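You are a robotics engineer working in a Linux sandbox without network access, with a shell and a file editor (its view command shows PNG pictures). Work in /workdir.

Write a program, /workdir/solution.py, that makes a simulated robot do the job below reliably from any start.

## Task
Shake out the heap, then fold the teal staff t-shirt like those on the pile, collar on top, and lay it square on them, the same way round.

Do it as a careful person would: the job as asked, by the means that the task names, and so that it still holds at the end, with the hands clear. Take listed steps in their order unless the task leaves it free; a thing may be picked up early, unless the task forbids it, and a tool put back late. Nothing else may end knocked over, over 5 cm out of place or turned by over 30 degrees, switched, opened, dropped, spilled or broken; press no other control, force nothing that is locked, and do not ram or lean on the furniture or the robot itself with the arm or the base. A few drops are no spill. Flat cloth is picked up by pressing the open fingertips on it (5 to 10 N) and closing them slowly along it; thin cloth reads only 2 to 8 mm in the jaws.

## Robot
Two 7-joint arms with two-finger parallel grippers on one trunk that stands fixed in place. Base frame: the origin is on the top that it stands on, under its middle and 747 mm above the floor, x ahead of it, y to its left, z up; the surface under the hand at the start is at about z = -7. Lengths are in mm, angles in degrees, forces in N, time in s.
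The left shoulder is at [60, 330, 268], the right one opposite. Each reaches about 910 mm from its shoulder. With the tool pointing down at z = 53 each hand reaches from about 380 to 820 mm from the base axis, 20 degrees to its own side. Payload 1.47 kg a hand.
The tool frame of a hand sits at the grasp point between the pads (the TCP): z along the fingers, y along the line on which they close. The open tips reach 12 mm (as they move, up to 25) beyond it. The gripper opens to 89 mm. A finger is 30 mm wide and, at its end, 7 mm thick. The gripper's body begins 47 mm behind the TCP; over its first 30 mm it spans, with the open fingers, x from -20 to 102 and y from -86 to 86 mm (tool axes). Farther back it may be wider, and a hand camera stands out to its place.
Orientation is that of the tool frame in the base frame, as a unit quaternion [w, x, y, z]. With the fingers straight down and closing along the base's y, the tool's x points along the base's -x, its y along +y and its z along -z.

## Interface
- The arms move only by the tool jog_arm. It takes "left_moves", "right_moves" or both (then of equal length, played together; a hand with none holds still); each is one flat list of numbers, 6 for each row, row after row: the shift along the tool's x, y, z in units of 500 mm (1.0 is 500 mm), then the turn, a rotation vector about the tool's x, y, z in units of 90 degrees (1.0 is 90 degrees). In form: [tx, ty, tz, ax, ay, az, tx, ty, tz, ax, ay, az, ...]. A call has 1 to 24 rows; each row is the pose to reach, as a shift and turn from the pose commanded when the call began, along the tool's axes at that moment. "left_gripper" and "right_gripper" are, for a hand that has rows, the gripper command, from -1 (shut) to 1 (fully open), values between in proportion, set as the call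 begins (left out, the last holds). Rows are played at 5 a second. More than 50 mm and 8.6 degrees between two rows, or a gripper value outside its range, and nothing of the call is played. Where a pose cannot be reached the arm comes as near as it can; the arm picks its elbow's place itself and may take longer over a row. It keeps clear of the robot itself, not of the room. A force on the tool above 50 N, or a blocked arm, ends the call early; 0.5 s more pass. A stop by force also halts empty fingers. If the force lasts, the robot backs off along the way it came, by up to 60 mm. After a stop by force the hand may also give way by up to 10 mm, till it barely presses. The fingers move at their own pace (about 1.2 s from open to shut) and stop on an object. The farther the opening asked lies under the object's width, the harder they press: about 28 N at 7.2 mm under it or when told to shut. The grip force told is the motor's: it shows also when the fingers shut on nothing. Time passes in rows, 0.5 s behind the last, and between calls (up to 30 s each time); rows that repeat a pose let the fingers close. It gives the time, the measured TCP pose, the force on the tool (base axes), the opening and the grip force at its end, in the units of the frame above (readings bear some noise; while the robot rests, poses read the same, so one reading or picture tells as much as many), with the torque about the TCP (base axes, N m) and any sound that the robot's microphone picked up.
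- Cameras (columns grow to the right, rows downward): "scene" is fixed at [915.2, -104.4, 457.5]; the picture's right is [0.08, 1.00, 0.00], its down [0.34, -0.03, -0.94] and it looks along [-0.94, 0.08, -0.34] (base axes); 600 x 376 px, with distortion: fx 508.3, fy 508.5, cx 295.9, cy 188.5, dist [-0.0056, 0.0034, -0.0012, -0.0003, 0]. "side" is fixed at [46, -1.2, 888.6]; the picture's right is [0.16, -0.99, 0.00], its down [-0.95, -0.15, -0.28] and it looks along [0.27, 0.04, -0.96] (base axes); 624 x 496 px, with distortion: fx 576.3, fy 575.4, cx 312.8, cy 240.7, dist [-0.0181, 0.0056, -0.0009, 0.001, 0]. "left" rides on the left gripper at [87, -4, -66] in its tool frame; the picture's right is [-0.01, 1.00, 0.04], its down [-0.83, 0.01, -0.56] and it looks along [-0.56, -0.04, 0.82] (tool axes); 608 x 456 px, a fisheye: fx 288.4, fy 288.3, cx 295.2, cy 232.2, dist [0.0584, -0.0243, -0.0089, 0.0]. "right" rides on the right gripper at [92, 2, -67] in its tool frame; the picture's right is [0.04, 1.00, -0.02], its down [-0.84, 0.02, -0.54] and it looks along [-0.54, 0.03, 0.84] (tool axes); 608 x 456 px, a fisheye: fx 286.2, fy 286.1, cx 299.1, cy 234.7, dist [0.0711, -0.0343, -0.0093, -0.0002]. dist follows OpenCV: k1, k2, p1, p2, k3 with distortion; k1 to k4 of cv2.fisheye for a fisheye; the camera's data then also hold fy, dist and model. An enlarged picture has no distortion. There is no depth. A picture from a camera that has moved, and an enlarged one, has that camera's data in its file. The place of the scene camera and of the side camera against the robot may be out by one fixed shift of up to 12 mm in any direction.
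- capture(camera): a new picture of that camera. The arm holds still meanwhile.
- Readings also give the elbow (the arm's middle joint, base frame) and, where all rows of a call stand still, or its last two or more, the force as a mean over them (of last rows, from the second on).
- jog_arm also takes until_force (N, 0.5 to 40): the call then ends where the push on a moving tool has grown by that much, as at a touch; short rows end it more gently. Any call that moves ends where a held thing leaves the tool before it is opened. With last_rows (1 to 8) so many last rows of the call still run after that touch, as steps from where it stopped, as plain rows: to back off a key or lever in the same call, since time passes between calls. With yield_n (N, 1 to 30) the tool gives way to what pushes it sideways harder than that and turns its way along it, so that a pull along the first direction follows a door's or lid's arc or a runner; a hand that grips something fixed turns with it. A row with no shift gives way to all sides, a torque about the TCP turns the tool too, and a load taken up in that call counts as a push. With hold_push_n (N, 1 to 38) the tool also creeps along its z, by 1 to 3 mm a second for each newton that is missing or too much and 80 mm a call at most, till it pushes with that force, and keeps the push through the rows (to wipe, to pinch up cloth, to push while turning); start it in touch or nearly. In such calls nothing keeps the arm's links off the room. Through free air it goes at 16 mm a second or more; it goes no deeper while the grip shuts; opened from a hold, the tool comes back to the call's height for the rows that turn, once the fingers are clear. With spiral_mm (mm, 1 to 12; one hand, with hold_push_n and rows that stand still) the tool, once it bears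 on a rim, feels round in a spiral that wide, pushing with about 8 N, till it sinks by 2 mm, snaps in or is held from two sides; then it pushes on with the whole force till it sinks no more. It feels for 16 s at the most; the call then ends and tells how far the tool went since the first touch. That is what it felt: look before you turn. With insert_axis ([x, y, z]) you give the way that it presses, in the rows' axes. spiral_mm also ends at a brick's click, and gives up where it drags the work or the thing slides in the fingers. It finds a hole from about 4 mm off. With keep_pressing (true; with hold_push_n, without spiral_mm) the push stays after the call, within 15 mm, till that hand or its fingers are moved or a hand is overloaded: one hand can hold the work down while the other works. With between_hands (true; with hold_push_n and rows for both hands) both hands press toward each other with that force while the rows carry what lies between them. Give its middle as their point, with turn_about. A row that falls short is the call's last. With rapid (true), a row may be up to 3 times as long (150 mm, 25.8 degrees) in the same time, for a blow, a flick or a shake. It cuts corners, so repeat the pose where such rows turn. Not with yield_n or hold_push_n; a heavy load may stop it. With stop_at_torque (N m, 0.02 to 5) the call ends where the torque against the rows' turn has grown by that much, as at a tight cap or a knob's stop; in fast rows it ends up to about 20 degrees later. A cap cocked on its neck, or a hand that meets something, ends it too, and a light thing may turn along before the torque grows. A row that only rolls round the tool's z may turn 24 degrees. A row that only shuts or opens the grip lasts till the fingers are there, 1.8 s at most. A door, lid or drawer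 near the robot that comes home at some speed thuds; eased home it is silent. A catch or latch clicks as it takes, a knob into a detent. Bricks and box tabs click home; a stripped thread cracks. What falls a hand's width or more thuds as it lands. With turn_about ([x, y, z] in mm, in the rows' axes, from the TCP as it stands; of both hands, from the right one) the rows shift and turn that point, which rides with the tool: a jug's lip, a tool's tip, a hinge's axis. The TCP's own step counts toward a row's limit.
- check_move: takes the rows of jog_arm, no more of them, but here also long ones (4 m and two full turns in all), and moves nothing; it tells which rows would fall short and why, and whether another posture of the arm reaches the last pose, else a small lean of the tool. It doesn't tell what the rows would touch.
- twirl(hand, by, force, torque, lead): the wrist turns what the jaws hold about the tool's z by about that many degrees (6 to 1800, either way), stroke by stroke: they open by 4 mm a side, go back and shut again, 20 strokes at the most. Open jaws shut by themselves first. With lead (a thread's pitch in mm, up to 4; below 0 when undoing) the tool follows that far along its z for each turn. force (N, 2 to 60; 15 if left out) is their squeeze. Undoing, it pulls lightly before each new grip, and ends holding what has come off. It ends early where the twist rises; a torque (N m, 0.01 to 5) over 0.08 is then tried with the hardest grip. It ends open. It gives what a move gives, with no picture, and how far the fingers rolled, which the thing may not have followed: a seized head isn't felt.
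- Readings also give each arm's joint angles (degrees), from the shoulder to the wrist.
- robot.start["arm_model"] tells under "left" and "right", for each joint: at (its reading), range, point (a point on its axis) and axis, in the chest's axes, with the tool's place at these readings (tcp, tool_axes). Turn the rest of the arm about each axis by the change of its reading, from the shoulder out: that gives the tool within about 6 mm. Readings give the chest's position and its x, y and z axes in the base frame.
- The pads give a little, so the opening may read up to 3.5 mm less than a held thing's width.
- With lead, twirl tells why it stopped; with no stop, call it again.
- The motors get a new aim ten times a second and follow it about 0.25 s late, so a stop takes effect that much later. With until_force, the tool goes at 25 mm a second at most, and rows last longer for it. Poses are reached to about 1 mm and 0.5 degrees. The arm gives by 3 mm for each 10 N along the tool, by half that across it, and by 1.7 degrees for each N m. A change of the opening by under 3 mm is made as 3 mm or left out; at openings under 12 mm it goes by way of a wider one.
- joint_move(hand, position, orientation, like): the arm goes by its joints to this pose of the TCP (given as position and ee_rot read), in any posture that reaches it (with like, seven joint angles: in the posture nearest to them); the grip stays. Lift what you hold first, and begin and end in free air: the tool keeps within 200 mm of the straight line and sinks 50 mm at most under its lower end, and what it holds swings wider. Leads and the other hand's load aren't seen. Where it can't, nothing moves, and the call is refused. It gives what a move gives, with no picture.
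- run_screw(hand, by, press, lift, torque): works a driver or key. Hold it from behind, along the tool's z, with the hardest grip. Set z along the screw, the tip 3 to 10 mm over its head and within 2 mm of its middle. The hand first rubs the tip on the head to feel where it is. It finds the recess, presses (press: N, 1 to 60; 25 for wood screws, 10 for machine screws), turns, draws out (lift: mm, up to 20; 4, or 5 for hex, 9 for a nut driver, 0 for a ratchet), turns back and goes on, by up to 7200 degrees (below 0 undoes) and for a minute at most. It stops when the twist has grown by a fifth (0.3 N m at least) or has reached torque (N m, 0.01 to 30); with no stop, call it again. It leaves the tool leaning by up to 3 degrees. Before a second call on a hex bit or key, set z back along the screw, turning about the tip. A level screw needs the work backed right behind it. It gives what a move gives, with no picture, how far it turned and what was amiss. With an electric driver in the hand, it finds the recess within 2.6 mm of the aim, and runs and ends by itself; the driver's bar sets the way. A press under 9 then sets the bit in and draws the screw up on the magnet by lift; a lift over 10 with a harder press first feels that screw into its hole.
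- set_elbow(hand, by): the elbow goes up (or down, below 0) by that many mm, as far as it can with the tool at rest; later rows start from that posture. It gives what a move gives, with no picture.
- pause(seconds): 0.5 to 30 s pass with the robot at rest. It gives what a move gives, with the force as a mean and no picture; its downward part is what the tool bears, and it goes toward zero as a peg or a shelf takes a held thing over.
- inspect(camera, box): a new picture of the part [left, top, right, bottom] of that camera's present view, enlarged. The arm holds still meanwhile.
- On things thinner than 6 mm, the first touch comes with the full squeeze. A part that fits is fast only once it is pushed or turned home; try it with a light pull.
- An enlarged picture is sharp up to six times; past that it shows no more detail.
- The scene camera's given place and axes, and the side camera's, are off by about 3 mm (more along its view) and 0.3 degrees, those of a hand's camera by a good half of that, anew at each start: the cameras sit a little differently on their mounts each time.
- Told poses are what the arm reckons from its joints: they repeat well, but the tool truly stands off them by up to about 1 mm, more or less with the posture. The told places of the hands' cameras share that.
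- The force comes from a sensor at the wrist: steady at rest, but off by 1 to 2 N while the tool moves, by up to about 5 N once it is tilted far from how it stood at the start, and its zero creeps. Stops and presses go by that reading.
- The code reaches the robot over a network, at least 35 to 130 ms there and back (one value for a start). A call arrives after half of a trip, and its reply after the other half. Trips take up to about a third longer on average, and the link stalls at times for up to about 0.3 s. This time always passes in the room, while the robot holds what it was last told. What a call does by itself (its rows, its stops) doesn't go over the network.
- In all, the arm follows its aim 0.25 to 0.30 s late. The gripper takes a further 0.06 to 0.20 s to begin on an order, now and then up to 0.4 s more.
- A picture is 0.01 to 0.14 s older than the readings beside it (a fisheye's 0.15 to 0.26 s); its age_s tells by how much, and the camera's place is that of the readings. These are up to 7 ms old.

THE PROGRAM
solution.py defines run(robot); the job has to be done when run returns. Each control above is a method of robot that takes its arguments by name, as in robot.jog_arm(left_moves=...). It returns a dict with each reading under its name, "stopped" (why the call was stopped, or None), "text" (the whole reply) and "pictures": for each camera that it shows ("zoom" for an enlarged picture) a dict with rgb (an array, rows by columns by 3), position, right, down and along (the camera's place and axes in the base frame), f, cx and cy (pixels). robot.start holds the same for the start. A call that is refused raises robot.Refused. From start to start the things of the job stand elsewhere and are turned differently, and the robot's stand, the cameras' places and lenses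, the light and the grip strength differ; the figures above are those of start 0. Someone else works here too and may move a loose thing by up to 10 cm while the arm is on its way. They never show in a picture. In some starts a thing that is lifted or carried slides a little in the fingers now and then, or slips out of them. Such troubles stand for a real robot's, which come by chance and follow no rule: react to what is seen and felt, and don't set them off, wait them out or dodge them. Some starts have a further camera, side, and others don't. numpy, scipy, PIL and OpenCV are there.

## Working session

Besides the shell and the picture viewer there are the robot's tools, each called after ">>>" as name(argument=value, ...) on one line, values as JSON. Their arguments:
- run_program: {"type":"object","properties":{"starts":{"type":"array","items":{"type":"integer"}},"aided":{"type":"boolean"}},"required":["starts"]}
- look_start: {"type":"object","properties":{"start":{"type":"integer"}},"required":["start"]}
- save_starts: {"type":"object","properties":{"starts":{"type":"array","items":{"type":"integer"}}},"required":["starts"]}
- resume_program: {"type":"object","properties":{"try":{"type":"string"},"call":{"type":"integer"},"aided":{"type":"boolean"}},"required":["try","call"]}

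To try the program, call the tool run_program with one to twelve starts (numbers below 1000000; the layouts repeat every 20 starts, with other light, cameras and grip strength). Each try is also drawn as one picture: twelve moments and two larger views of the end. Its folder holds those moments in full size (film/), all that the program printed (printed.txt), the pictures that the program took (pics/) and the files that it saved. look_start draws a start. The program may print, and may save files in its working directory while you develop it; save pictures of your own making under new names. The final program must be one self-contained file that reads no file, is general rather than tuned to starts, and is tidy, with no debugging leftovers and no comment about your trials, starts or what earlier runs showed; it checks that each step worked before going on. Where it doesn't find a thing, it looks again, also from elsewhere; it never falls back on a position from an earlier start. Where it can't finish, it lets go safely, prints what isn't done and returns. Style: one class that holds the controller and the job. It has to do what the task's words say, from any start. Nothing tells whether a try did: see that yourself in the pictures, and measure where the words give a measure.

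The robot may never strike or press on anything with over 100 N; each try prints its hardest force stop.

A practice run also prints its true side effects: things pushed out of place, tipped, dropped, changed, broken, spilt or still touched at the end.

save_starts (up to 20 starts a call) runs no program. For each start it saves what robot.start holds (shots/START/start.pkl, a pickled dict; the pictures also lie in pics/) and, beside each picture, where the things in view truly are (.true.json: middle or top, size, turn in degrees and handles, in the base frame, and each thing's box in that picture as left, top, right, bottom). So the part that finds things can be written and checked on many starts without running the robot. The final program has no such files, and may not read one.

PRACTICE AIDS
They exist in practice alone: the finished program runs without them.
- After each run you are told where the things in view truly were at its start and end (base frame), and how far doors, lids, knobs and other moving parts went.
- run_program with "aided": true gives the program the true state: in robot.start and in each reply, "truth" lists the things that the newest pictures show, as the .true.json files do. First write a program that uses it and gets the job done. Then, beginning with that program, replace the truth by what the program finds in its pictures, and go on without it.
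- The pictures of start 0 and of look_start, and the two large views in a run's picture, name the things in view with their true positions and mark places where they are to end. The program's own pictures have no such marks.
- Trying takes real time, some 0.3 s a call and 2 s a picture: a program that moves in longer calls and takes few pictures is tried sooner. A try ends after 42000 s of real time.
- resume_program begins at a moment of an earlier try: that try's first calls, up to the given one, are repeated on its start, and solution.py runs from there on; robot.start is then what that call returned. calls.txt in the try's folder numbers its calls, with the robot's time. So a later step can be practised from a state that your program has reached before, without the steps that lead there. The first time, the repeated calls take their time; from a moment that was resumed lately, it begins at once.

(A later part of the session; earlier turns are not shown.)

```bash
cd /workdir && cat dev/core.py
```

```text
"""Shake out a heaped t-shirt, fold it like those on the pile and lay it on them.

Lengths are in mm, angles in degrees.  Places are given in the bench frame: the base frame
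turned square to the bench's edges, with z = 0 on the bench top.
"""
import cv2
import numpy as np
from scipy import ndimage, stats
from scipy.spatial.transform import Rotation

HANDS = ("left", "right")
OUTWARD = {"left": 1.0, "right": -1.0}
OTHER = {"left": "right", "right": "left"}
OPEN = 89.0                         # widest opening of the jaws
TIP = 24.0                          # nearly shut fingertips reach this far beyond the TCP
WRIST = 247.0                       # from the TCP back to the wrist
WRIST_OFFSET = 76.0                 # from the wrist across to the hand's axis
UPPER_ARM, FOREARM = 298.0, 351.0
HAND_BALLS = np.array([[0, 0, -WRIST], [0, 0, -180], [0, 0, -110], [95, 0, -80], [0, 50, -65], [0, -50, -65], [0, 0, 0]])
BALL_RADII = np.array([55] * 4 + [65] * 4 + [70] * 5 + [50, 45, 55, 35, 30, 30, 20])
BALL_BULGES = np.array([0] * 7 + [-15, 20, 20, 10] + [0] * 9)   # how much wider the links are sideways
COMFORT = 15.0                      # the margin that the arms like to keep
CELL = 2.0                          # size of a cell of the maps of the bench
MAP_ORIGIN = np.array([0.0, -800.0])
MAP_SHAPE = (400, 800)


class Trouble(Exception):
    """A step could not be done."""


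class ShirtFolder:
    """The controller of both arms, and the job."""

    def __init__(self, robot):
        self.robot = robot
        self.reading = robot.start
        self.bench = np.eye(3)      # the bench's axes in the base frame
        self.level = np.zeros(3)    # the bench frame's origin in the base frame
        self.front = np.inf         # x of the bench's far edge
        self.side = np.inf          # y of the bench's left edge
        self.inner = None           # y at which the free part of the bench ends at the pile
        self.pile = None
        self.pose = {hand: self.measured(hand) for hand in HANDS}

    # ---------------------------------------------------------------- geometry

    @staticmethod
    def unit(vector):
        vector = np.asarray(vector, float)
        return vector / (np.linalg.norm(vector, axis=-1, keepdims=True) + 1e-9)

    @staticmethod
    def bearing(vector):
        return float(np.degrees(np.arctan2(vector[1], vector[0])))

    @staticmethod
    def direction(angle):
        return np.array([np.cos(np.radians(angle)), np.sin(np.radians(angle))])

    def axes(self, angle):
        """The directions along a bearing and to the left of it, as rows."""
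        return np.array([self.direction(angle), self.direction(angle + 90)])

    @staticmethod
    def wrap(angle, period=360.0):
        return (angle + period / 2) % period - period / 2

    @staticmethod
    def aim(heading, lean=0.0, toward=0.0):
        """Fingers down with the camera on the side `heading`, then leaning toward `toward`."""
        turn = Rotation.from_euler("ZYZ", [toward, -lean, heading - toward], degrees=True)
        return turn.as_matrix() @ np.diag([1.0, -1.0, -1.0])

    def to_base(self, points):
        return np.asarray(points, float) @ self.bench.T + self.level

    def to_bench(self, points):
        return (np.asarray(points, float) - self.level) @ self.bench

    # -------------------------------------------------------------- kinematics

    def measured(self, hand):
        w, x, y, z = self.reading[hand + "_ee_rot"]
        axes = Rotation.from_quat([x, y, z, w]).as_matrix()
        return self.to_bench(self.reading[hand + "_position"]), self.bench.T @ axes

    def joints(self, hand):
        return np.array(self.reading[hand + "_joint angles"], float)

    def force(self, hand):
        return np.array(self.reading[hand + "_wrist_force"], float) @ self.bench

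    def shoulder(self, hand):
        start = self.robot.start
        return self.to_bench(np.add(start["arm_model"][hand]["point"][0], start["chest position"]))

    def chain(self, hand, angles):
        """The tool's place and axes, and the joints' places and axes, at these joint angles."""
        model = self.robot.start["arm_model"][hand]
        points, axes = np.array(model["point"]), self.unit(model["axis"])
        turns = Rotation.from_rotvec(axes * np.radians(angles - model["at"])[:, None]).as_matrix()
        turn, shift = self.bench.T, self.to_bench(self.robot.start["chest position"])
        for i, step in enumerate(turns):
            point = turn @ points[i] + shift
            turn = turn @ step
            shift = point - turn @ points[i]
            points[i], axes[i] = point, turn @ axes[i]
        return turn @ model["tcp"] + shift, turn @ np.transpose(model["tool_axes"]), points, axes

    def response(self, hand, angles, free=1.0):
        """The tool's pose, and how the joints answer its shift (by 300 mm) and turn (by a radian)."""
        place, turn, points, axes = self.chain(hand, angles)
        jacobian = np.vstack([np.cross(axes, place - points).T / 300, axes.T]) * free
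        return place, turn, jacobian.T @ np.linalg.inv(jacobian @ jacobian.T + 0.002 * np.eye(6))

    def follow(self, hand, angles, pose, free=1.0):
        """Joint angles with which the arm follows to a near pose, and by how much it misses it."""
        low, high = np.transpose(self.robot.start["arm_model"][hand]["range"])
        for _ in range(25):
            place, turn, response = self.response(hand, angles, free)
            error = np.r_[(pose[0] - place) / 300, Rotation.from_matrix(pose[1] @ turn.T).as_rotvec()]
            if np.linalg.norm(error) < 0.004:
                break
            step = response @ error
            angles = np.clip(angles + np.degrees(step * min(1.0, 0.15 / np.abs(step).max())), low, high)
        return angles, 300 * np.linalg.norm(error)

    def balls(self, hand, angles):
        """Centres of the balls that cover an arm, from its foot to its fingers."""
        place, turn, points, _ = self.chain(hand, angles)
        return np.vstack([np.linspace(points[0] - [0, 0, 230], points[0], 4), np.linspace(points[0], points[2], 4),
                          np.linspace(points[3], points[4], 5), place + HAND_BALLS @ turn.T])

    def margins(self, hand, angles, other):
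        """How far an arm is from its joints' stops, its reach, the room and the other arm's balls."""
        centres = self.balls(hand, angles)
        x, y, z = centres.T
        low, high = np.transpose(self.robot.start["arm_model"][hand]["range"])
        reach = UPPER_ARM + FOREARM - 4 - np.linalg.norm(centres[12] - centres[3])
        beside = np.maximum(self.side + 70 - y, x - self.front + 100) - BALL_RADII - BALL_BULGES
        room = np.min([x + 100, np.hypot(x, y) - BALL_RADII - 25, beside], axis=0)
        apart = (np.linalg.norm(centres[:, None] - other, axis=2) - BALL_RADII).min(axis=1) - BALL_RADII
        return np.r_[3 * (angles - low), 3 * (high - angles), 1.5 * reach, room[7:], apart[5:], z[-1] - 10]

    def rehearse(self, paths, give=False):
        """The paths, tried on the arms' model; with `give`, the hands lean where that makes room."""
        angles = {hand: self.joints(hand) for hand in HANDS}
        balls = {hand: self.balls(hand, angles[hand]) for hand in HANDS}
        least = {hand: np.minimum(0, self.margins(hand, angles[hand], balls[OTHER[hand]]) - 3) for hand in paths}
        leans = {hand: np.zeros(3) for hand in paths}
        tried = {hand: [] for hand in paths}
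        for row in zip(*paths.values()):
            poses, misses = {}, {}
            for hand, pose in zip(paths, row):
                poses[hand] = self.leaning(pose, leans[hand])
                angles[hand], misses[hand] = self.follow(hand, angles[hand], poses[hand])
                balls[hand] = self.balls(hand, angles[hand])
            for hand, pose in zip(paths, row):
                other = balls[OTHER[hand]]
                margins = self.margins(hand, angles[hand], other)
                for _ in range(2 if give and (leans[hand].any() or margins.min() < COMFORT) else 0):
                    leans[hand] = self.relief(hand, angles[hand], other, margins, leans[hand])
                    poses[hand] = self.leaning(pose, leans[hand])
                    angles[hand], misses[hand] = self.follow(hand, angles[hand], poses[hand])
                    margins = self.margins(hand, angles[hand], other)
                if misses[hand] > 4:
                    raise Trouble(f"the {hand} hand can't reach {pose[0].round()}")
                if (margins < least[hand]).any():
                    raise Trouble(f"the {hand} arm has no room at {pose[0].round()}")
                tried[hand].append(poses[hand])
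        return tried

    @staticmethod
    def leaning(pose, lean):
        """A pose turned about its fingertips by a rotation vector in the tool's axes."""
        turn = pose[1] @ Rotation.from_rotvec(lean, degrees=True).as_matrix()
        return pose[0] + TIP * (pose[1][:, 2] - turn[:, 2]), turn

    def relief(self, hand, angles, other, margins, lean):
        """The least lean of the hand that makes its arm's margins comfortable."""
        place, turn, response = self.response(hand, angles)
        slopes = np.transpose([self.margins(hand, angles + response[:, 3:] @ axis, other) - margins
                               for axis in turn.T])
        stiffness = np.diag([np.interp(place[2], [40, 130], [25, 0.6]), 0.6, 0.6])
        needs = COMFORT - margins + slopes @ lean
        wanted = lean
        for _ in range(6):
            tight = slopes @ wanted < needs
            best = np.linalg.solve(slopes[tight].T @ slopes[tight] + stiffness, slopes[tight].T @ needs[tight])
            wanted = min(np.linspace(wanted, best, 9),
                         key=lambda w: w @ stiffness @ w + (np.maximum(needs - slopes @ w, 0) ** 2).sum())
        return lean + np.clip(wanted - lean, -10, 10)

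    # ------------------------------------------------------------------ motion

    def note(self, reply):
        """Keep a call's readings; where the arm ended off its aim, go on from where it is."""
        self.reading = reply
        for hand in HANDS:
            place, turn = self.measured(hand)
            aimed_place, aimed_turn = self.pose[hand]
            if np.linalg.norm(place - aimed_place) > 2.5:
                aimed_place = place
            if Rotation.from_matrix(turn @ aimed_turn.T).magnitude() > np.radians(1.5):
                aimed_turn = turn
            self.pose[hand] = aimed_place, aimed_turn

    def play(self, paths, grip=None, **options):
        """Play equally long lists of poses; tell whether a touch that was asked for ended them."""
        for first in range(0, max(map(len, paths.values())), 24):
            call = dict(options)
            for hand, path in paths.items():
                place, turn = self.pose[hand]
                part = path[first:first + 24]
                rows = [np.r_[(p - place) @ turn / 500,
                              Rotation.from_matrix(turn.T @ t).as_rotvec(degrees=True) / 90]
                        for p, t in part]
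                call[hand + "_moves"] = np.ravel(rows).tolist()
                if grip and hand in grip:
                    call[hand + "_gripper"] = float(2 * grip[hand] / OPEN - 1)
            reply = self.robot.jog_arm(**call)
            self.pose.update({hand: path[first:first + 24][-1] for hand, path in paths.items()})
            self.note(reply)
            if reply["stopped"]:
                if "until_force" in options and "asked" in reply["stopped"]:
                    return True
                raise Trouble(reply["stopped"])
        return False

    def tilt(self, hand, places):
        """The least lean of the hand that keeps the wrist in reach and the elbow off the wall."""
        offsets = np.atleast_2d(places) - self.shoulder(hand)
        reach = np.hypot(offsets[:, :1], offsets[:, 1:2])
        leans = np.radians(np.arange(-50.0, 96.0))
        out = reach - WRIST * np.sin(leans) - WRIST_OFFSET * np.cos(leans)
        up = offsets[:, 2:] + WRIST * np.cos(leans) - WRIST_OFFSET * np.sin(leans)
        far = np.hypot(out, up)
        bend = (UPPER_ARM ** 2 + far ** 2 - FOREARM ** 2) / (2 * UPPER_ARM * far)
        backward = np.degrees(np.arctan2(up, out) + np.arccos(np.clip(bend, -1, 1))) - 100
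        cost = np.degrees(np.abs(leans)) + 4 * np.maximum(backward, 0) + 6 * np.maximum(far - 622, 0)
        weights = np.exp(cost.min(axis=1, keepdims=True) - cost)
        lean = weights @ leans / weights.sum(axis=1)
        return Rotation.from_rotvec(self.unit(np.cross(offsets, [0, 0, 1])) * lean[:, None]).as_matrix()

    def easy(self, hand, place, heading=None):
        """The pose at a place that is easiest for the arm, by default with the camera outermost."""
        place = np.array(place, float)
        if heading is None:
            heading = self.bearing(place - self.shoulder(hand))
        return place, self.tilt(hand, place)[0] @ self.aim(heading)

    def between(self, hand, start, goal, shares):
        """Poses along the straight line between two, leaning on the way as the arm needs it."""
        headings, rests = [], []
        for place, turn in (start, goal):
            upright = self.tilt(hand, place)[0].T @ turn
            reach = self.bearing(place - self.shoulder(hand))
            headings.append(reach + self.wrap(self.bearing(upright[:, 0]) - reach))
            rests.append(self.aim(headings[-1]).T @ upright)
        shares = shares[:, None]
        places = start[0] + (goal[0] - start[0]) * shares
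        twist = Rotation.from_matrix(rests[0].T @ rests[1]).as_rotvec()
        turns = Rotation.from_euler("z", headings[0] + (headings[1] - headings[0]) * shares, degrees=True)
        return places, (self.tilt(hand, places) @ turns.as_matrix() @ self.aim(0) @ rests[0]
                        @ Rotation.from_rotvec(twist * shares).as_matrix())

    def route(self, goals, step=48.0, turn=8.0, start=None):
        """Poses, row by row, that take the hands through their lists of goals in step."""
        now = dict(start or self.pose)
        paths = {hand: [] for hand in goals}
        fine = np.linspace(0, 1, 81)
        for leg in range(max(map(len, goals.values()))):
            ends, rows = {}, np.full(len(fine) - 1, 1e-6)
            for hand, stops in goals.items():
                place, axes = stops[min(leg, len(stops) - 1)]
                ends[hand] = (now[hand][0] if place is None else np.array(place, float),
                              now[hand][1] if axes is None else axes)
                places, turns = self.between(hand, now[hand], ends[hand], fine)
                twists = Rotation.from_matrix(turns[1:] @ turns[:-1].transpose(0, 2, 1)).magnitude()
                shifts = np.linalg.norm(np.diff(places, axis=0), axis=1)
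                rows = np.max([rows, shifts / step, np.degrees(twists) / turn], axis=0)
            rows = np.r_[0, np.cumsum(rows)]
            shares = np.interp(np.linspace(0, rows[-1], int(np.ceil(rows[-1])) + 1)[1:], rows, fine)
            for hand, end in ends.items():
                paths[hand] += list(zip(*self.between(hand, now[hand], end, shares)))
            now.update(ends)
        return paths

    def move(self, goals, step=48.0, **options):
        """Move hands to a (place, axes) or through a list of them; None keeps what is."""
        goals = {hand: goal if isinstance(goal, list) else [goal] for hand, goal in goals.items()}
        if step > 48:
            options["rapid"] = True
        paths = self.rehearse(self.route(goals, step, step / 5 if step > 48 else 7.5), give=True)
        return self.play(self.split(paths, 3 if step > 48 else 1), **options)

    def split(self, paths, pace):
        """The paths with rows added where one is too long to be played."""
        parts = {hand: [self.pose[hand]] for hand in paths}
        for row in zip(*paths.values()):
            steps = {hand: (place - parts[hand][-1][0], Rotation.from_matrix(turn @ parts[hand][-1][1].T).as_rotvec())
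                     for hand, (place, turn) in zip(paths, row)}
            size = max(max(np.linalg.norm(shift) / 49.5, np.linalg.norm(twist) / 0.148) for shift, twist in steps.values())
            shares = np.linspace(0, 1, int(size / pace) + 2)[1:]
            for hand, (shift, twist) in steps.items():
                place, turn = parts[hand][-1]
                parts[hand] += [(place + shift * k, Rotation.from_rotvec(twist * k).as_matrix() @ turn) for k in shares]
        return {hand: part[1:] for hand, part in parts.items()}

    def grip(self, openings):
        self.play({hand: [self.pose[hand]] for hand in openings}, openings)

    def upright(self, hand, pose):
        """Joint angles for a pose with the upper arm untwisted, so that the elbow stands upright."""
        place, turn = pose
        reach = self.bearing(self.bench @ (place - turn[:, 2] * WRIST - self.shoulder(hand)))
        angles = np.array([-OUTWARD[hand] * reach, 0, 0, 90, 0, 70, 0])
        for step in zip(*self.between(hand, self.chain(hand, angles)[:2], pose, np.linspace(0, 1, 5))):
            angles = self.follow(hand, angles, step, np.arange(7) != 2)[0]
        return angles

    def untwist(self, hands=HANDS, allowed=18.0):
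        """Bring elbows that have drifted sideways upright again; the hands stay where they are."""
        for hand in hands:
            if abs(self.joints(hand)[2]) > allowed:
                halfway = (self.joints(hand) + self.upright(hand, self.pose[hand])) / 2
                stray = np.linalg.norm(self.chain(hand, halfway)[0] - self.pose[hand][0])
                if stray < (25 if self.holds(hand) else 120):
                    self.swing_to(hand, *self.pose[hand])

    def swing_to(self, hand, place, turn):
        """Go to a pose by the joints, into the posture with the elbow upright."""
        x, y, z, w = Rotation.from_matrix(self.bench @ turn).as_quat().tolist()
        reply = self.robot.joint_move(hand=hand, position=self.to_base(place).tolist(),
                                      orientation=[w, x, y, z],
                                      like=self.upright(hand, (place, turn)).tolist())
        self.pose[hand] = np.array(place, float), turn
        self.note(reply)
        if reply["stopped"]:
            raise Trouble(reply["stopped"])

    def set_frame(self, bench, level):
        poses = {hand: (self.to_base(p), self.bench @ t) for hand, (p, t) in self.pose.items()}
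        self.bench, self.level = bench, np.array([0.0, 0.0, level])
        self.pose = {hand: (self.to_bench(p), bench.T @ t) for hand, (p, t) in poses.items()}

    def holds(self, hand):
        return 0.6 < self.reading[hand + "_opening"] < 30

    # ------------------------------------------------------------------ vision

    def capture(self, camera):
        return self.robot.capture(camera=camera)["pictures"][camera]

    def enlarge(self, camera, picture, place, radius):
        """A sharper picture of what lies round a place that this camera's picture shows."""
        pixels = self.project(picture, place + radius * np.array([[1, 0, 0], [0, 1, 0], [-1, 0, 0], [0, -1, 0]]))
        pixels = np.clip(pixels, 0, np.array(picture["rgb"].shape[1::-1]) - 1).astype(int)
        box = np.r_[pixels.min(axis=0), pixels.max(axis=0)].tolist()
        return self.robot.inspect(camera=camera, box=box)["pictures"]["zoom"]

    def project(self, picture, points):
        """Pixels at which points show in a picture; far outside it if they are out of view."""
        offsets = self.to_base(points) - picture["position"]
        x, y, z = (offsets @ picture[axis] for axis in ("right", "down", "along"))
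        radius = np.hypot(x, y) + 1e-9
        angle = np.arctan2(radius, z)
        if picture.get("model") == "fisheye":
            spread = angle * np.polyval(np.r_[picture["dist"][::-1], 1], angle ** 2)
        else:
            spread = np.tan(angle)
        scale = np.where(angle < 1.05, spread, 50) / radius
        return np.stack([picture["cx"] + picture["f"] * x * scale,
                         picture["cy"] + picture.get("fy", picture["f"]) * y * scale], -1)

    def sample(self, picture, points):
        pixels = self.project(picture, points).astype(np.float32)
        return cv2.remap(np.ascontiguousarray(picture["rgb"]), pixels, None, cv2.INTER_LINEAR)

    def plan_view(self, picture, height=0.0):
        """A picture as a map of the level plane at this height: rows along x, columns along y."""
        cells = np.moveaxis(np.indices(MAP_SHAPE), 0, -1) * CELL + MAP_ORIGIN
        return self.sample(picture, np.dstack([cells, np.full(MAP_SHAPE, height)]))

    @staticmethod
    def at(image, points):
        """Values of a map at places on the bench."""
        cells = np.moveaxis((np.asarray(points) - MAP_ORIGIN) / CELL, -1, 0)
        return ndimage.map_coordinates(image.astype(np.float32), cells, order=1)

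    @staticmethod
    def disc(radius):
        size = 2 * int(round(radius / CELL)) + 1
        return cv2.getStructuringElement(cv2.MORPH_ELLIPSE, (size, size))

    def teal(self, image):
        red, green, blue = cv2.split(cv2.GaussianBlur(image.astype(np.float32), (0, 0), 0.8))
        mask = ((green - red > 0.2 * (green + red) + 2) & (blue > red)).astype(np.uint8)
        mask = cv2.morphologyEx(mask, cv2.MORPH_OPEN, self.disc(4))
        return cv2.morphologyEx(mask, cv2.MORPH_CLOSE, self.disc(4))

    @staticmethod
    def blobs(mask, least=8000.0):
        """The patches of a mask that have at least this area, filled, the largest first."""
        labels, count = ndimage.label(mask)
        areas = np.bincount(labels.ravel(), minlength=count + 1)[1:] * CELL ** 2
        return [ndimage.binary_fill_holes(labels == i + 1).astype(np.uint8)
                for i in np.argsort(-areas) if areas[i] >= least]

    @staticmethod
    def outline(mask, spacing=4.0):
        """Evenly spaced places round a patch, anticlockwise."""
        contours, _ = cv2.findContours(mask, cv2.RETR_EXTERNAL, cv2.CHAIN_APPROX_NONE)
        points = max(contours, key=len)[:, 0, ::-1] * CELL + MAP_ORIGIN
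        points = ndimage.gaussian_filter1d(points, 1.5, axis=0, mode="wrap")
        points = np.vstack([points, points[0]])
        run = np.r_[0, np.cumsum(np.linalg.norm(np.diff(points, axis=0), axis=1))]
        even = np.arange(0, run[-1], spacing)
        return np.stack([np.interp(even, run, points[:, i]) for i in (0, 1)], -1)

    def bench_edges(self, picture):
        """The bench's turn, and the distances of its far and its left edge."""
        view = self.plan_view(picture)
        colour = np.log(cv2.GaussianBlur(view.astype(np.float32), (0, 0), 1.0) + 10)
        layers = cv2.split(colour)

        def edge(angle, distances, along):
            normal, line = self.direction(angle), self.direction(angle + 90)
            places = distances[:, None, None] * normal + along[:, None] * line
            values = np.stack([self.at(layer, places) for layer in layers], -1)
            steps = np.linalg.norm(values[4:] - values[:-4], axis=-1)
            scores = np.percentile(np.minimum(steps, 0.5), 30, axis=1) + 0.2 * steps.mean(axis=1)
            return scores, distances[2:-2]

        def far_edge(angle):
            return edge(angle, np.arange(420.0, 720.0, 2), np.arange(40.0, 380.0, 8))

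        def first_peak(scores, distances):
            first = int(np.argmax(scores > min(0.22, 0.6 * scores.max())))
            return distances[first + np.argmax(scores[first:first + 6])]

        angle = max(np.arange(-12, 12.1, 0.4), key=lambda a: far_edge(a)[0].max())
        scores, distances = far_edge(angle)
        if scores.max() < 0.08:
            raise Trouble("the bench's edge doesn't show")
        front = first_peak(scores, distances)
        side = first_peak(*edge(angle + 90, np.arange(250.0, 760.0, 2), np.arange(15.0, 200.0, 5) - front))
        return angle, front, side

    def rectangle(self, mask):
        """Middle, bearing of the long sides, length and width of a roughly oblong patch."""
        points = self.outline(mask)
        _, size, angle = cv2.minAreaRect(points.astype(np.float32))
        angle = self.wrap(angle + (90 if size[0] < size[1] else 0), 180)
        for _ in range(3):
            axes = self.axes(angle)
            along, across = axes @ points.T
            mid = (along.max() + along.min()) / 2, np.median(across)
            flank = np.abs(along - mid[0]) < 0.36 * np.ptp(along)
            sides = [flank & (across < across.mean()), flank & (across > across.mean())]
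            slope = np.mean([np.polyfit(along[side], across[side], 1)[0] for side in sides])
            angle += np.degrees(np.arctan(slope))
        low, high = (np.median(across[side]) for side in sides)
        near, far = np.percentile(along, [1, 99])
        middle = np.array([near + far, low + high]) / 2 @ axes
        return {"middle": middle, "angle": angle, "length": far - near, "width": high - low,
                "fill": mask.sum() * CELL ** 2 / (np.ptp(along) * np.ptp(across))}
```

```bash
cd /workdir && cat dev/job1.py
```

```text
    # ------------------------------------------------------------------ survey

    def lookout(self, hand):
        """The pose from which the left hand overlooks the free bench, and the right the pile."""
        if self.pile is None:
            y = 270.0 * OUTWARD[hand]
        elif hand == "left":
            y = (self.side + self.inner) / 2
        else:
            y = self.pile["middle"][1]
        return np.array([450.0, y, 490.0]), self.aim(0, 6)

    def find_pile(self, picture, height):
        """The oblong of the folded shirts, if its top is at this height."""
        for mask in self.blobs(cv2.morphologyEx(self.teal(self.plan_view(picture, height)),
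                                                cv2.MORPH_OPEN, self.disc(8)), 40000):
            pile = self.rectangle(mask)
            if pile["fill"] > 0.83:
                return dict(pile, height=height)
        raise Trouble("the pile doesn't show")

    def corners(self, oblong, margin=0.0):
        half = np.array([oblong["length"], oblong["width"]]) / 2 + margin
        return oblong["middle"] + np.array([[1, 1], [-1, 1], [-1, -1], [1, -1]]) * half @ self.axes(oblong["angle"])

    def survey(self):
        """Find the bench's edges and height, and the pile."""
        for hand in HANDS:
            self.swing_to(hand, self.lookout(hand)[0] + [30, 0, 0], self.aim(0, 14))
        picture = self.capture("left")
        angle, front, side = self.bench_edges(picture)
        self.set_frame(Rotation.from_euler("z", angle, degrees=True).as_matrix(), 0.0)
        self.front, self.side = front, side
        spot = [front - 70, min(side - 150, 330)]
        self.move({"left": (spot + [55], self.aim(0))}, grip={"left": 20})
        if not self.move({"left": (spot + [10.5], None)}, step=3, until_force=3):
            raise Trouble("the bench top wasn't felt")
        self.set_frame(self.bench, self.measured("left")[0][2] - TIP)
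        _, self.front, self.side = self.bench_edges(picture)
        self.pile = self.find_pile(self.capture("right"), 45.0)
        self.inner = self.corners(self.pile, 20)[:, 1].max()
        self.move({hand: self.lookout(hand) for hand in HANDS}, grip={"left": OPEN})

    def find_shirt(self, picture, height=5.0, near=None):
        """The patch that the shirt covers beside the pile: the largest, or that nearest a place."""
        mask = self.teal(self.plan_view(picture, height))
        eye = self.to_bench(picture["position"])
        foot = self.corners(self.pile, 14)
        top = eye[:2] + (foot - eye[:2]) * (eye[2] - height) / (eye[2] - self.pile["height"])
        cells = ((np.vstack([foot, top]) - MAP_ORIGIN) / CELL)[:, ::-1].round().astype(np.int32)
        cv2.fillConvexPoly(mask, cv2.convexHull(cells), 0)
        found = self.blobs(mask, 2000)
        if not found:
            raise Trouble("the shirt doesn't show")
        if near is None:
            return found[0]
        return min(found, key=lambda patch: np.linalg.norm(self.outline(patch) - near, axis=1).min())

    # ---------------------------------------------------------------- handling

    def approach(self, spots, above=130.0):
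        """Goals that bring the open fingertips down on the cloth at (place, heading)."""
        return {hand: [self.easy(hand, np.r_[place, TIP + above], heading),
                       (np.r_[place, TIP + 45], self.aim(heading)), (np.r_[place, TIP + 4], self.aim(heading))]
                for hand, (place, heading) in spots.items()}

    def pinch(self, spots, width=56.0, above=130.0, force=6):
        """Press the open fingertips on the cloth and shut them; tell whether all hold cloth."""
        self.move(self.approach(spots, above), step=80, grip=dict.fromkeys(spots, width))
        self.play({hand: [self.pose[hand]] * 2 for hand in spots}, dict.fromkeys(spots, 0), hold_push_n=force)
        self.say('pinched')
        return all(self.holds(hand) for hand in spots)

    def heading_for(self, hand, place, heading):
        """This side for the camera, or the opposite one if the wrist can't turn so far."""
        reach = self.bearing(place - self.shoulder(hand)[:2])
        return heading if abs(self.wrap(heading - reach)) < 158 else heading + 180

    def tip_spot(self, hand, mask, tip, inset=24.0):
        """A place just inside a tip of the outline, and the heading out of the cloth."""
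        cells = np.argwhere(mask) * CELL + MAP_ORIGIN
        outward = self.unit(tip - cells[np.linalg.norm(cells - tip, axis=1) < 60].mean(axis=0))
        place = tip - outward * inset
        return place, self.heading_for(hand, place, self.bearing(outward))

    def take_tip(self, hand, merit, near=None, mask=None, height=8.0, above=130.0):
        """Pinch the place on the shirt's outline that has the most merit and is in reach."""
        view = self.pose[hand]
        for inset in (24, 32, 40):
            if mask is None:
                mask = self.find_shirt(self.capture(hand), height, near)
            points = self.outline(mask)
            radius = np.linalg.norm(points - self.shoulder(hand)[:2], axis=1)
            usable = ((radius > 240) & (radius < 735) & (points[:, 0] > 150) & (points[:, 0] < self.front - 8)
                      & (points[:, 1] > self.inner + 5) & (points[:, 1] < self.side - 8))
            merits = np.where(usable, merit(mask, points), -np.inf)
            while merits.max() > -np.inf:
                tip = points[np.argmax(merits)]
                spots = {hand: self.tip_spot(hand, mask, tip, inset)}
                try:
                    self.rehearse(self.route(self.approach(spots, above), 80, 16), give=True)
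                    break
                except Trouble:
                    merits[np.linalg.norm(points - tip, axis=1) < 40] = -np.inf
            else:
                raise Trouble(f"no tip of the shirt is in the {hand} hand's reach")
            if self.pinch(spots, above=above):
                return
            self.let_go({hand: view})
            mask = None
        raise Trouble(f"the {hand} hand got no hold of the shirt")

    def take_heap(self):
        def thinness(mask, points):
            return -self.at(cv2.blur(mask.astype(np.float32), (45, 45)), points) - 0.2 * (points[:, 0] < 180)

        self.take_tip("left", thinness, height=25, above=170)

    def hand_over(self, hand):
        """Shake the shirt in one hand, lay its lowest tip out, and take that with the other."""
        other, out = OTHER[hand], OUTWARD[hand]
        if hand == "left":
            spot, start = np.array([420.0, self.inner + 170]), np.array([420.0, self.inner + 110])
            watch = np.array([470.0, spot[1] - 330, 260]), self.aim(-90, 55, 90)
        else:
            spot = start = np.array([400.0, min(self.inner + 270, 190)])
            watch = np.array([560.0, min(spot[1] + 250, self.side - 150), 200]), self.aim(55, 28, -125)
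        reach = self.bearing(spot - self.shoulder(hand)[:2])
        span = np.linalg.norm(spot - self.shoulder(hand)[:2]) - WRIST
        top = np.r_[spot, min(920, 340 + np.sqrt(635 ** 2 - span ** 2))]
        turn = self.aim(reach, 90, reach)
        rise = np.r_[(self.pose[hand][0][:2] + spot) / 2, 380]
        self.move({hand: [self.easy(hand, rise), (top, turn)],
                   other: [(np.r_[watch[0][:2], 420], self.aim(0)), watch]}, step=70)
        top, turn = self.pose[hand]
        wrist = top - turn @ [WRIST_OFFSET, 0, WRIST]
        flicks = turn @ Rotation.from_euler("y", -24 * np.c_[[1, 2, 1, 0] * 2 + [1, 0] * 2], degrees=True).as_matrix()
        self.play(self.rehearse({hand: [(wrist + t @ [WRIST_OFFSET, 0, WRIST], t) for t in flicks]}), rapid=True)
        length = self.hanging_length(hand)
        while length is None:
            if self.pose[hand][0][2] < 350 or not self.holds(hand):
                raise Trouble("no cloth hangs from the hand")
            self.move({hand: self.easy(hand, self.pose[hand][0] - [0, 0, 140])}, step=80)
            length = self.hanging_length(hand)
        self.say(f'length {length:.0f}')
        first = np.r_[start, min(self.pose[hand][0][2], length + 30)]
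        last = np.r_[start + [20, out * 320], max(length - 230, 120)]
        view = np.r_[450, min(start[1] - out * 90, self.side - 110), 380], self.aim(0, 6)
        self.move({hand: [self.easy(hand, first), self.easy(hand, last)], other: [(None, None), view]})
        self.take_tip(other, lambda mask, points: -out * points[:, 1], near=start + [0, out * 120])

    def hanging_length(self, hand):
        picture = self.capture(OTHER[hand])
        top = self.pose[hand][0]
        across = self.direction(self.bearing(top - self.to_bench(picture["position"])) + 90)
        heights, offsets = np.meshgrid(np.arange(0, top[2], CELL), np.arange(-200, 200, CELL), indexing="ij")
        mask = self.teal(self.sample(picture, np.dstack([top[:2] + offsets[..., None] * across, heights])))
        box = [np.r_[c, z] for c in self.corners(self.pile, 15) for z in (0, self.pile["height"] + 5)]
        eye = self.to_bench(picture["position"])
        normal = np.r_[across[1], -across[0], 0]
        hits = [eye + (c - eye) * ((top - eye) @ normal) / ((c - eye) @ normal) for c in box if (c - eye) @ normal > 20]
        if len(hits) > 2:
            cells = np.array([[((h[:2] - top[:2]) @ across + 200) / CELL, h[2] / CELL] for h in hits])
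            cv2.fillConvexPoly(mask, cv2.convexHull(cells.round().astype(np.int32)), 0)
        found = self.blobs(mask, 1200)
        if not found:
            return None
        return top[2] - np.nonzero(found[0])[0].min() * CELL

    def pair(self, middle, z, span, angle=0.0, cameras=1):
        """Poses of both hands that hold the shirt between them, the cameras outside or inside."""
        across = self.direction(angle + 90) * span / 2
        return {hand: self.easy(hand, np.r_[middle + out * across, z], angle + 90 * out * cameras)
                for hand, out in OUTWARD.items()}

    def carry(self, *stops, **options):
        return self.move({hand: [stop[hand] for stop in stops] for hand in HANDS}, **options)

    def span(self):
        return np.linalg.norm(self.pose["left"][0] - self.pose["right"][0])

    def let_go(self, views):
        """Open these hands and take them up to their poses."""
        self.play({hand: [self.pose[hand]] * 2 for hand in views}, dict.fromkeys(views, 45))
        self.move({hand: [self.shifted(hand, [0, 0, 70]), view] for hand, view in views.items()},
                  step=80, grip=dict.fromkeys(views, OPEN))
        self.untwist(views)

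    def shifted(self, hand, shift):
        """The hand's pose moved by so much, with the lean that the new place needs."""
        place, turn = self.pose[hand]
        now, then = self.tilt(hand, [place, place + shift])
        return place + shift, then @ now.T @ turn

    # --------------------------------------------------------------- spreading

    def lane(self, span):
        """The y along which hands so far apart carry the shirt over the free bench."""
        return min((self.side + self.inner) / 2, self.side - 86 - span / 2)

    def shake_out(self, z, most):
        """Lift the shirt in both hands, pull it just taut and shake it; tell the hands' distance."""
        middle = [self.front - 100, self.lane(most)]
        least = min(max(self.span() - 15, 300), most - 20)
        low = {hand: self.shifted(hand, [0, 0, max(0, 120 - self.pose[hand][0][2])]) for hand in HANDS}
        self.carry(low, self.pair([460, middle[1]], 400, min(least, 420)), self.pair(middle, z, least), step=70)
        self.carry(self.pair(middle, z, most), step=5, until_force=2.5)
        span = self.span() - 8
        self.say(f'stretched {span:.0f}')
        self.untwist()
        self.play(self.rehearse({hand: [(place + [50 * dip, -4 * OUTWARD[hand], -100 * dip], turn) for dip in [1, 0] * 3 + [0]]
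                                 for hand, (place, turn) in self.pose.items()}), rapid=True)
        return span

    def lay_out(self, span, depth, near=235.0, drag=40.0):
        """Lay the hanging shirt down toward the robot, with its lower end near the far edge."""
        far, y = self.front - 70 + drag, self.lane(span)
        knee = max(depth - (far - drag - near), 130)
        self.carry(self.pair([far, y], depth + 30, span), self.pair([near, y], knee, span - 8))

    def find_hem(self, mask):
        """The left and the right corner of the hem, if it lies straight along the far side."""
        points = self.outline(mask)
        back, ahead = (self.unit(np.roll(points, shift, 0) - points) for shift in (10, -10))
        sharp = np.degrees(np.arctan2(ahead[:, 0] * back[:, 1] - ahead[:, 1] * back[:, 0],
                                      (ahead * back).sum(axis=1))) % 360
        corners = np.nonzero((sharp < 128) & (sharp == ndimage.minimum_filter1d(sharp, 15, mode="wrap")))[0]
        found = []
        for right in corners:
            for left in corners:
                edge = np.roll(points, -right, 0)[:(left - right) % len(points) + 1] - points[right]
                length, along = np.linalg.norm(edge[-1]), self.unit(edge[-1])
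                if 385 < length < 520 and along[1] > 0.75:
                    wobble = np.abs(edge @ [-along[1], along[0]]).max()
                    skew = max(abs(back[right] @ along), abs(ahead[left] @ along))
                    if wobble < 36 and skew < 0.62:
                        found.append((wobble + 30 * skew, left, right))
        return points[list(min(found)[1:])] if found else None

    def take_hem(self, corners):
        angle = self.bearing(corners[0] - corners[1]) - 90
        spots = {}
        for (hand, out), corner in zip(OUTWARD.items(), corners):
            place = corner - np.array([20, 22 * out]) @ self.axes(angle)
            spots[hand] = place, self.heading_for(hand, place, angle + 90 * out)
        if not self.pinch(spots):
            raise Trouble("a corner of the hem wasn't caught")

    def find_collar(self, mask, near, angle):
        """The middle of the collar's edge, the bearing out of it, and the outline's misfit there."""
        depth = (ndimage.distance_transform_edt(mask) - ndimage.distance_transform_edt(1 - mask)) * CELL
        points = self.outline(mask)
        points = points[np.linalg.norm(points - near, axis=1) < 90]
        across = np.arange(-120.0, 121.0, 5)
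        form = np.stack([np.interp(np.abs(across), [0, 35, 62, 78, 120], [0, 0, 6, -15, -31]), across], -1)
        best = np.inf, np.array(near), angle
        for turn in angle + np.arange(-18, 19, 2.0) if len(points) else []:
            for size in (0.95, 1.05, 1.15):
                misses = self.at(depth, points[:, None] + form * [1, size] @ self.axes(turn))
                misfits = np.abs(misses - misses.mean(axis=1, keepdims=True)).mean(axis=1)
                if misfits.min() < best[0]:
                    best = misfits.min(), points[np.argmin(misfits)], turn
        return best[1], best[2], best[0]

    def lay_collar(self, span):
        """Lay the upper half out; the collar's middle if the shirt hangs by its hem, else None."""
        self.lay_out(span, 610, near=self.front - 335, drag=95)
        near = np.array([self.front - 30, self.lane(span)])
        self.capture("right")
        picture = self.capture("left")
        neck, angle, misfit = self.find_collar(self.find_shirt(picture, 4, near), near, 0)
        self.enlarge("left", picture, np.r_[neck - [30, 0], 4], 130)
        return self.judge_collar(neck, angle, misfit)

    def swap_hands(self):
        """Put both held corners down, one behind the other, and take each with the other hand."""
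        y = min(self.side - 270, self.inner + 330)
        line = self.inner + 75
        ends = {"left": np.array([self.front - 80, line + 10]), "right": np.array([self.front - 340, line])}
        self.carry(self.pair([420, y], 600, 380), self.pair([420, y], 230, 310, -30),
                   {"left": self.easy("left", np.r_[ends["left"], 40], 0),
                    "right": self.easy("right", np.r_[ends["right"], 40], -95)}, step=60)
        self.let_go({hand: self.lookout(hand) for hand in HANDS})
        mask = self.find_shirt(self.capture("left"), 8)
        points = self.outline(mask)
        spots = {}
        for hand in HANDS:
            near = points[np.linalg.norm(points - ends[OTHER[hand]], axis=1) < 70]
            if not len(near):
                raise Trouble("a corner of the hem doesn't show where it was put down")
            cover = self.at(cv2.blur(mask.astype(np.float32), (35, 35)), near)
            place, heading = self.tip_spot(hand, mask, near[np.argmin(cover)], 28)
            best = 75 if hand == "left" else 0
            spots[hand] = place, self.heading_for(hand, place, best + self.wrap(heading - best, 180))
        if not self.pinch(spots, above=150):
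            raise Trouble("a corner of the hem wasn't caught")

    def spread(self):
        """Work the shirt round until it hangs by its hem, lying back up; tell where its collar is."""
        hand, most = "right", 690
        for lay in range(8):
            span = self.shake_out(620 if lay == 0 else 710, most)
            most = 690
            if 385 < span < 490:
                neck, front_up = self.lay_collar(span)
                if neck is not None and not front_up:
                    return neck
                if neck is not None:
                    self.swap_hands()
                    most = 500
                    continue
            else:
                self.lay_out(span, 400 if span > 675 else 500 if span > 560 else 620)
            self.carry(self.pair([250, self.lane(span)], 110, span - 40))
            self.let_go({hand: self.lookout(hand) if hand == "left" else self.easy(hand, [440, 50, 450], 0)})
            near = [400, self.lane(span)]
            mask = self.find_shirt(self.capture(hand), near=near)
            hem = self.find_hem(mask)
            self.kp(); self.say(f'LAID {lay} {None if hem is None else hem.round().tolist()}')
            if hem is None:
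                self.take_tip(hand, lambda mask, points: points[:, 0], near, mask)
                hand = OTHER[hand]
            else:
                holder = OTHER[hand]
                self.let_go({holder: self.shifted(holder, [120, 0, 90])})
                self.take_hem(hem)
                most = 500
        raise Trouble("the shirt didn't come open")
```

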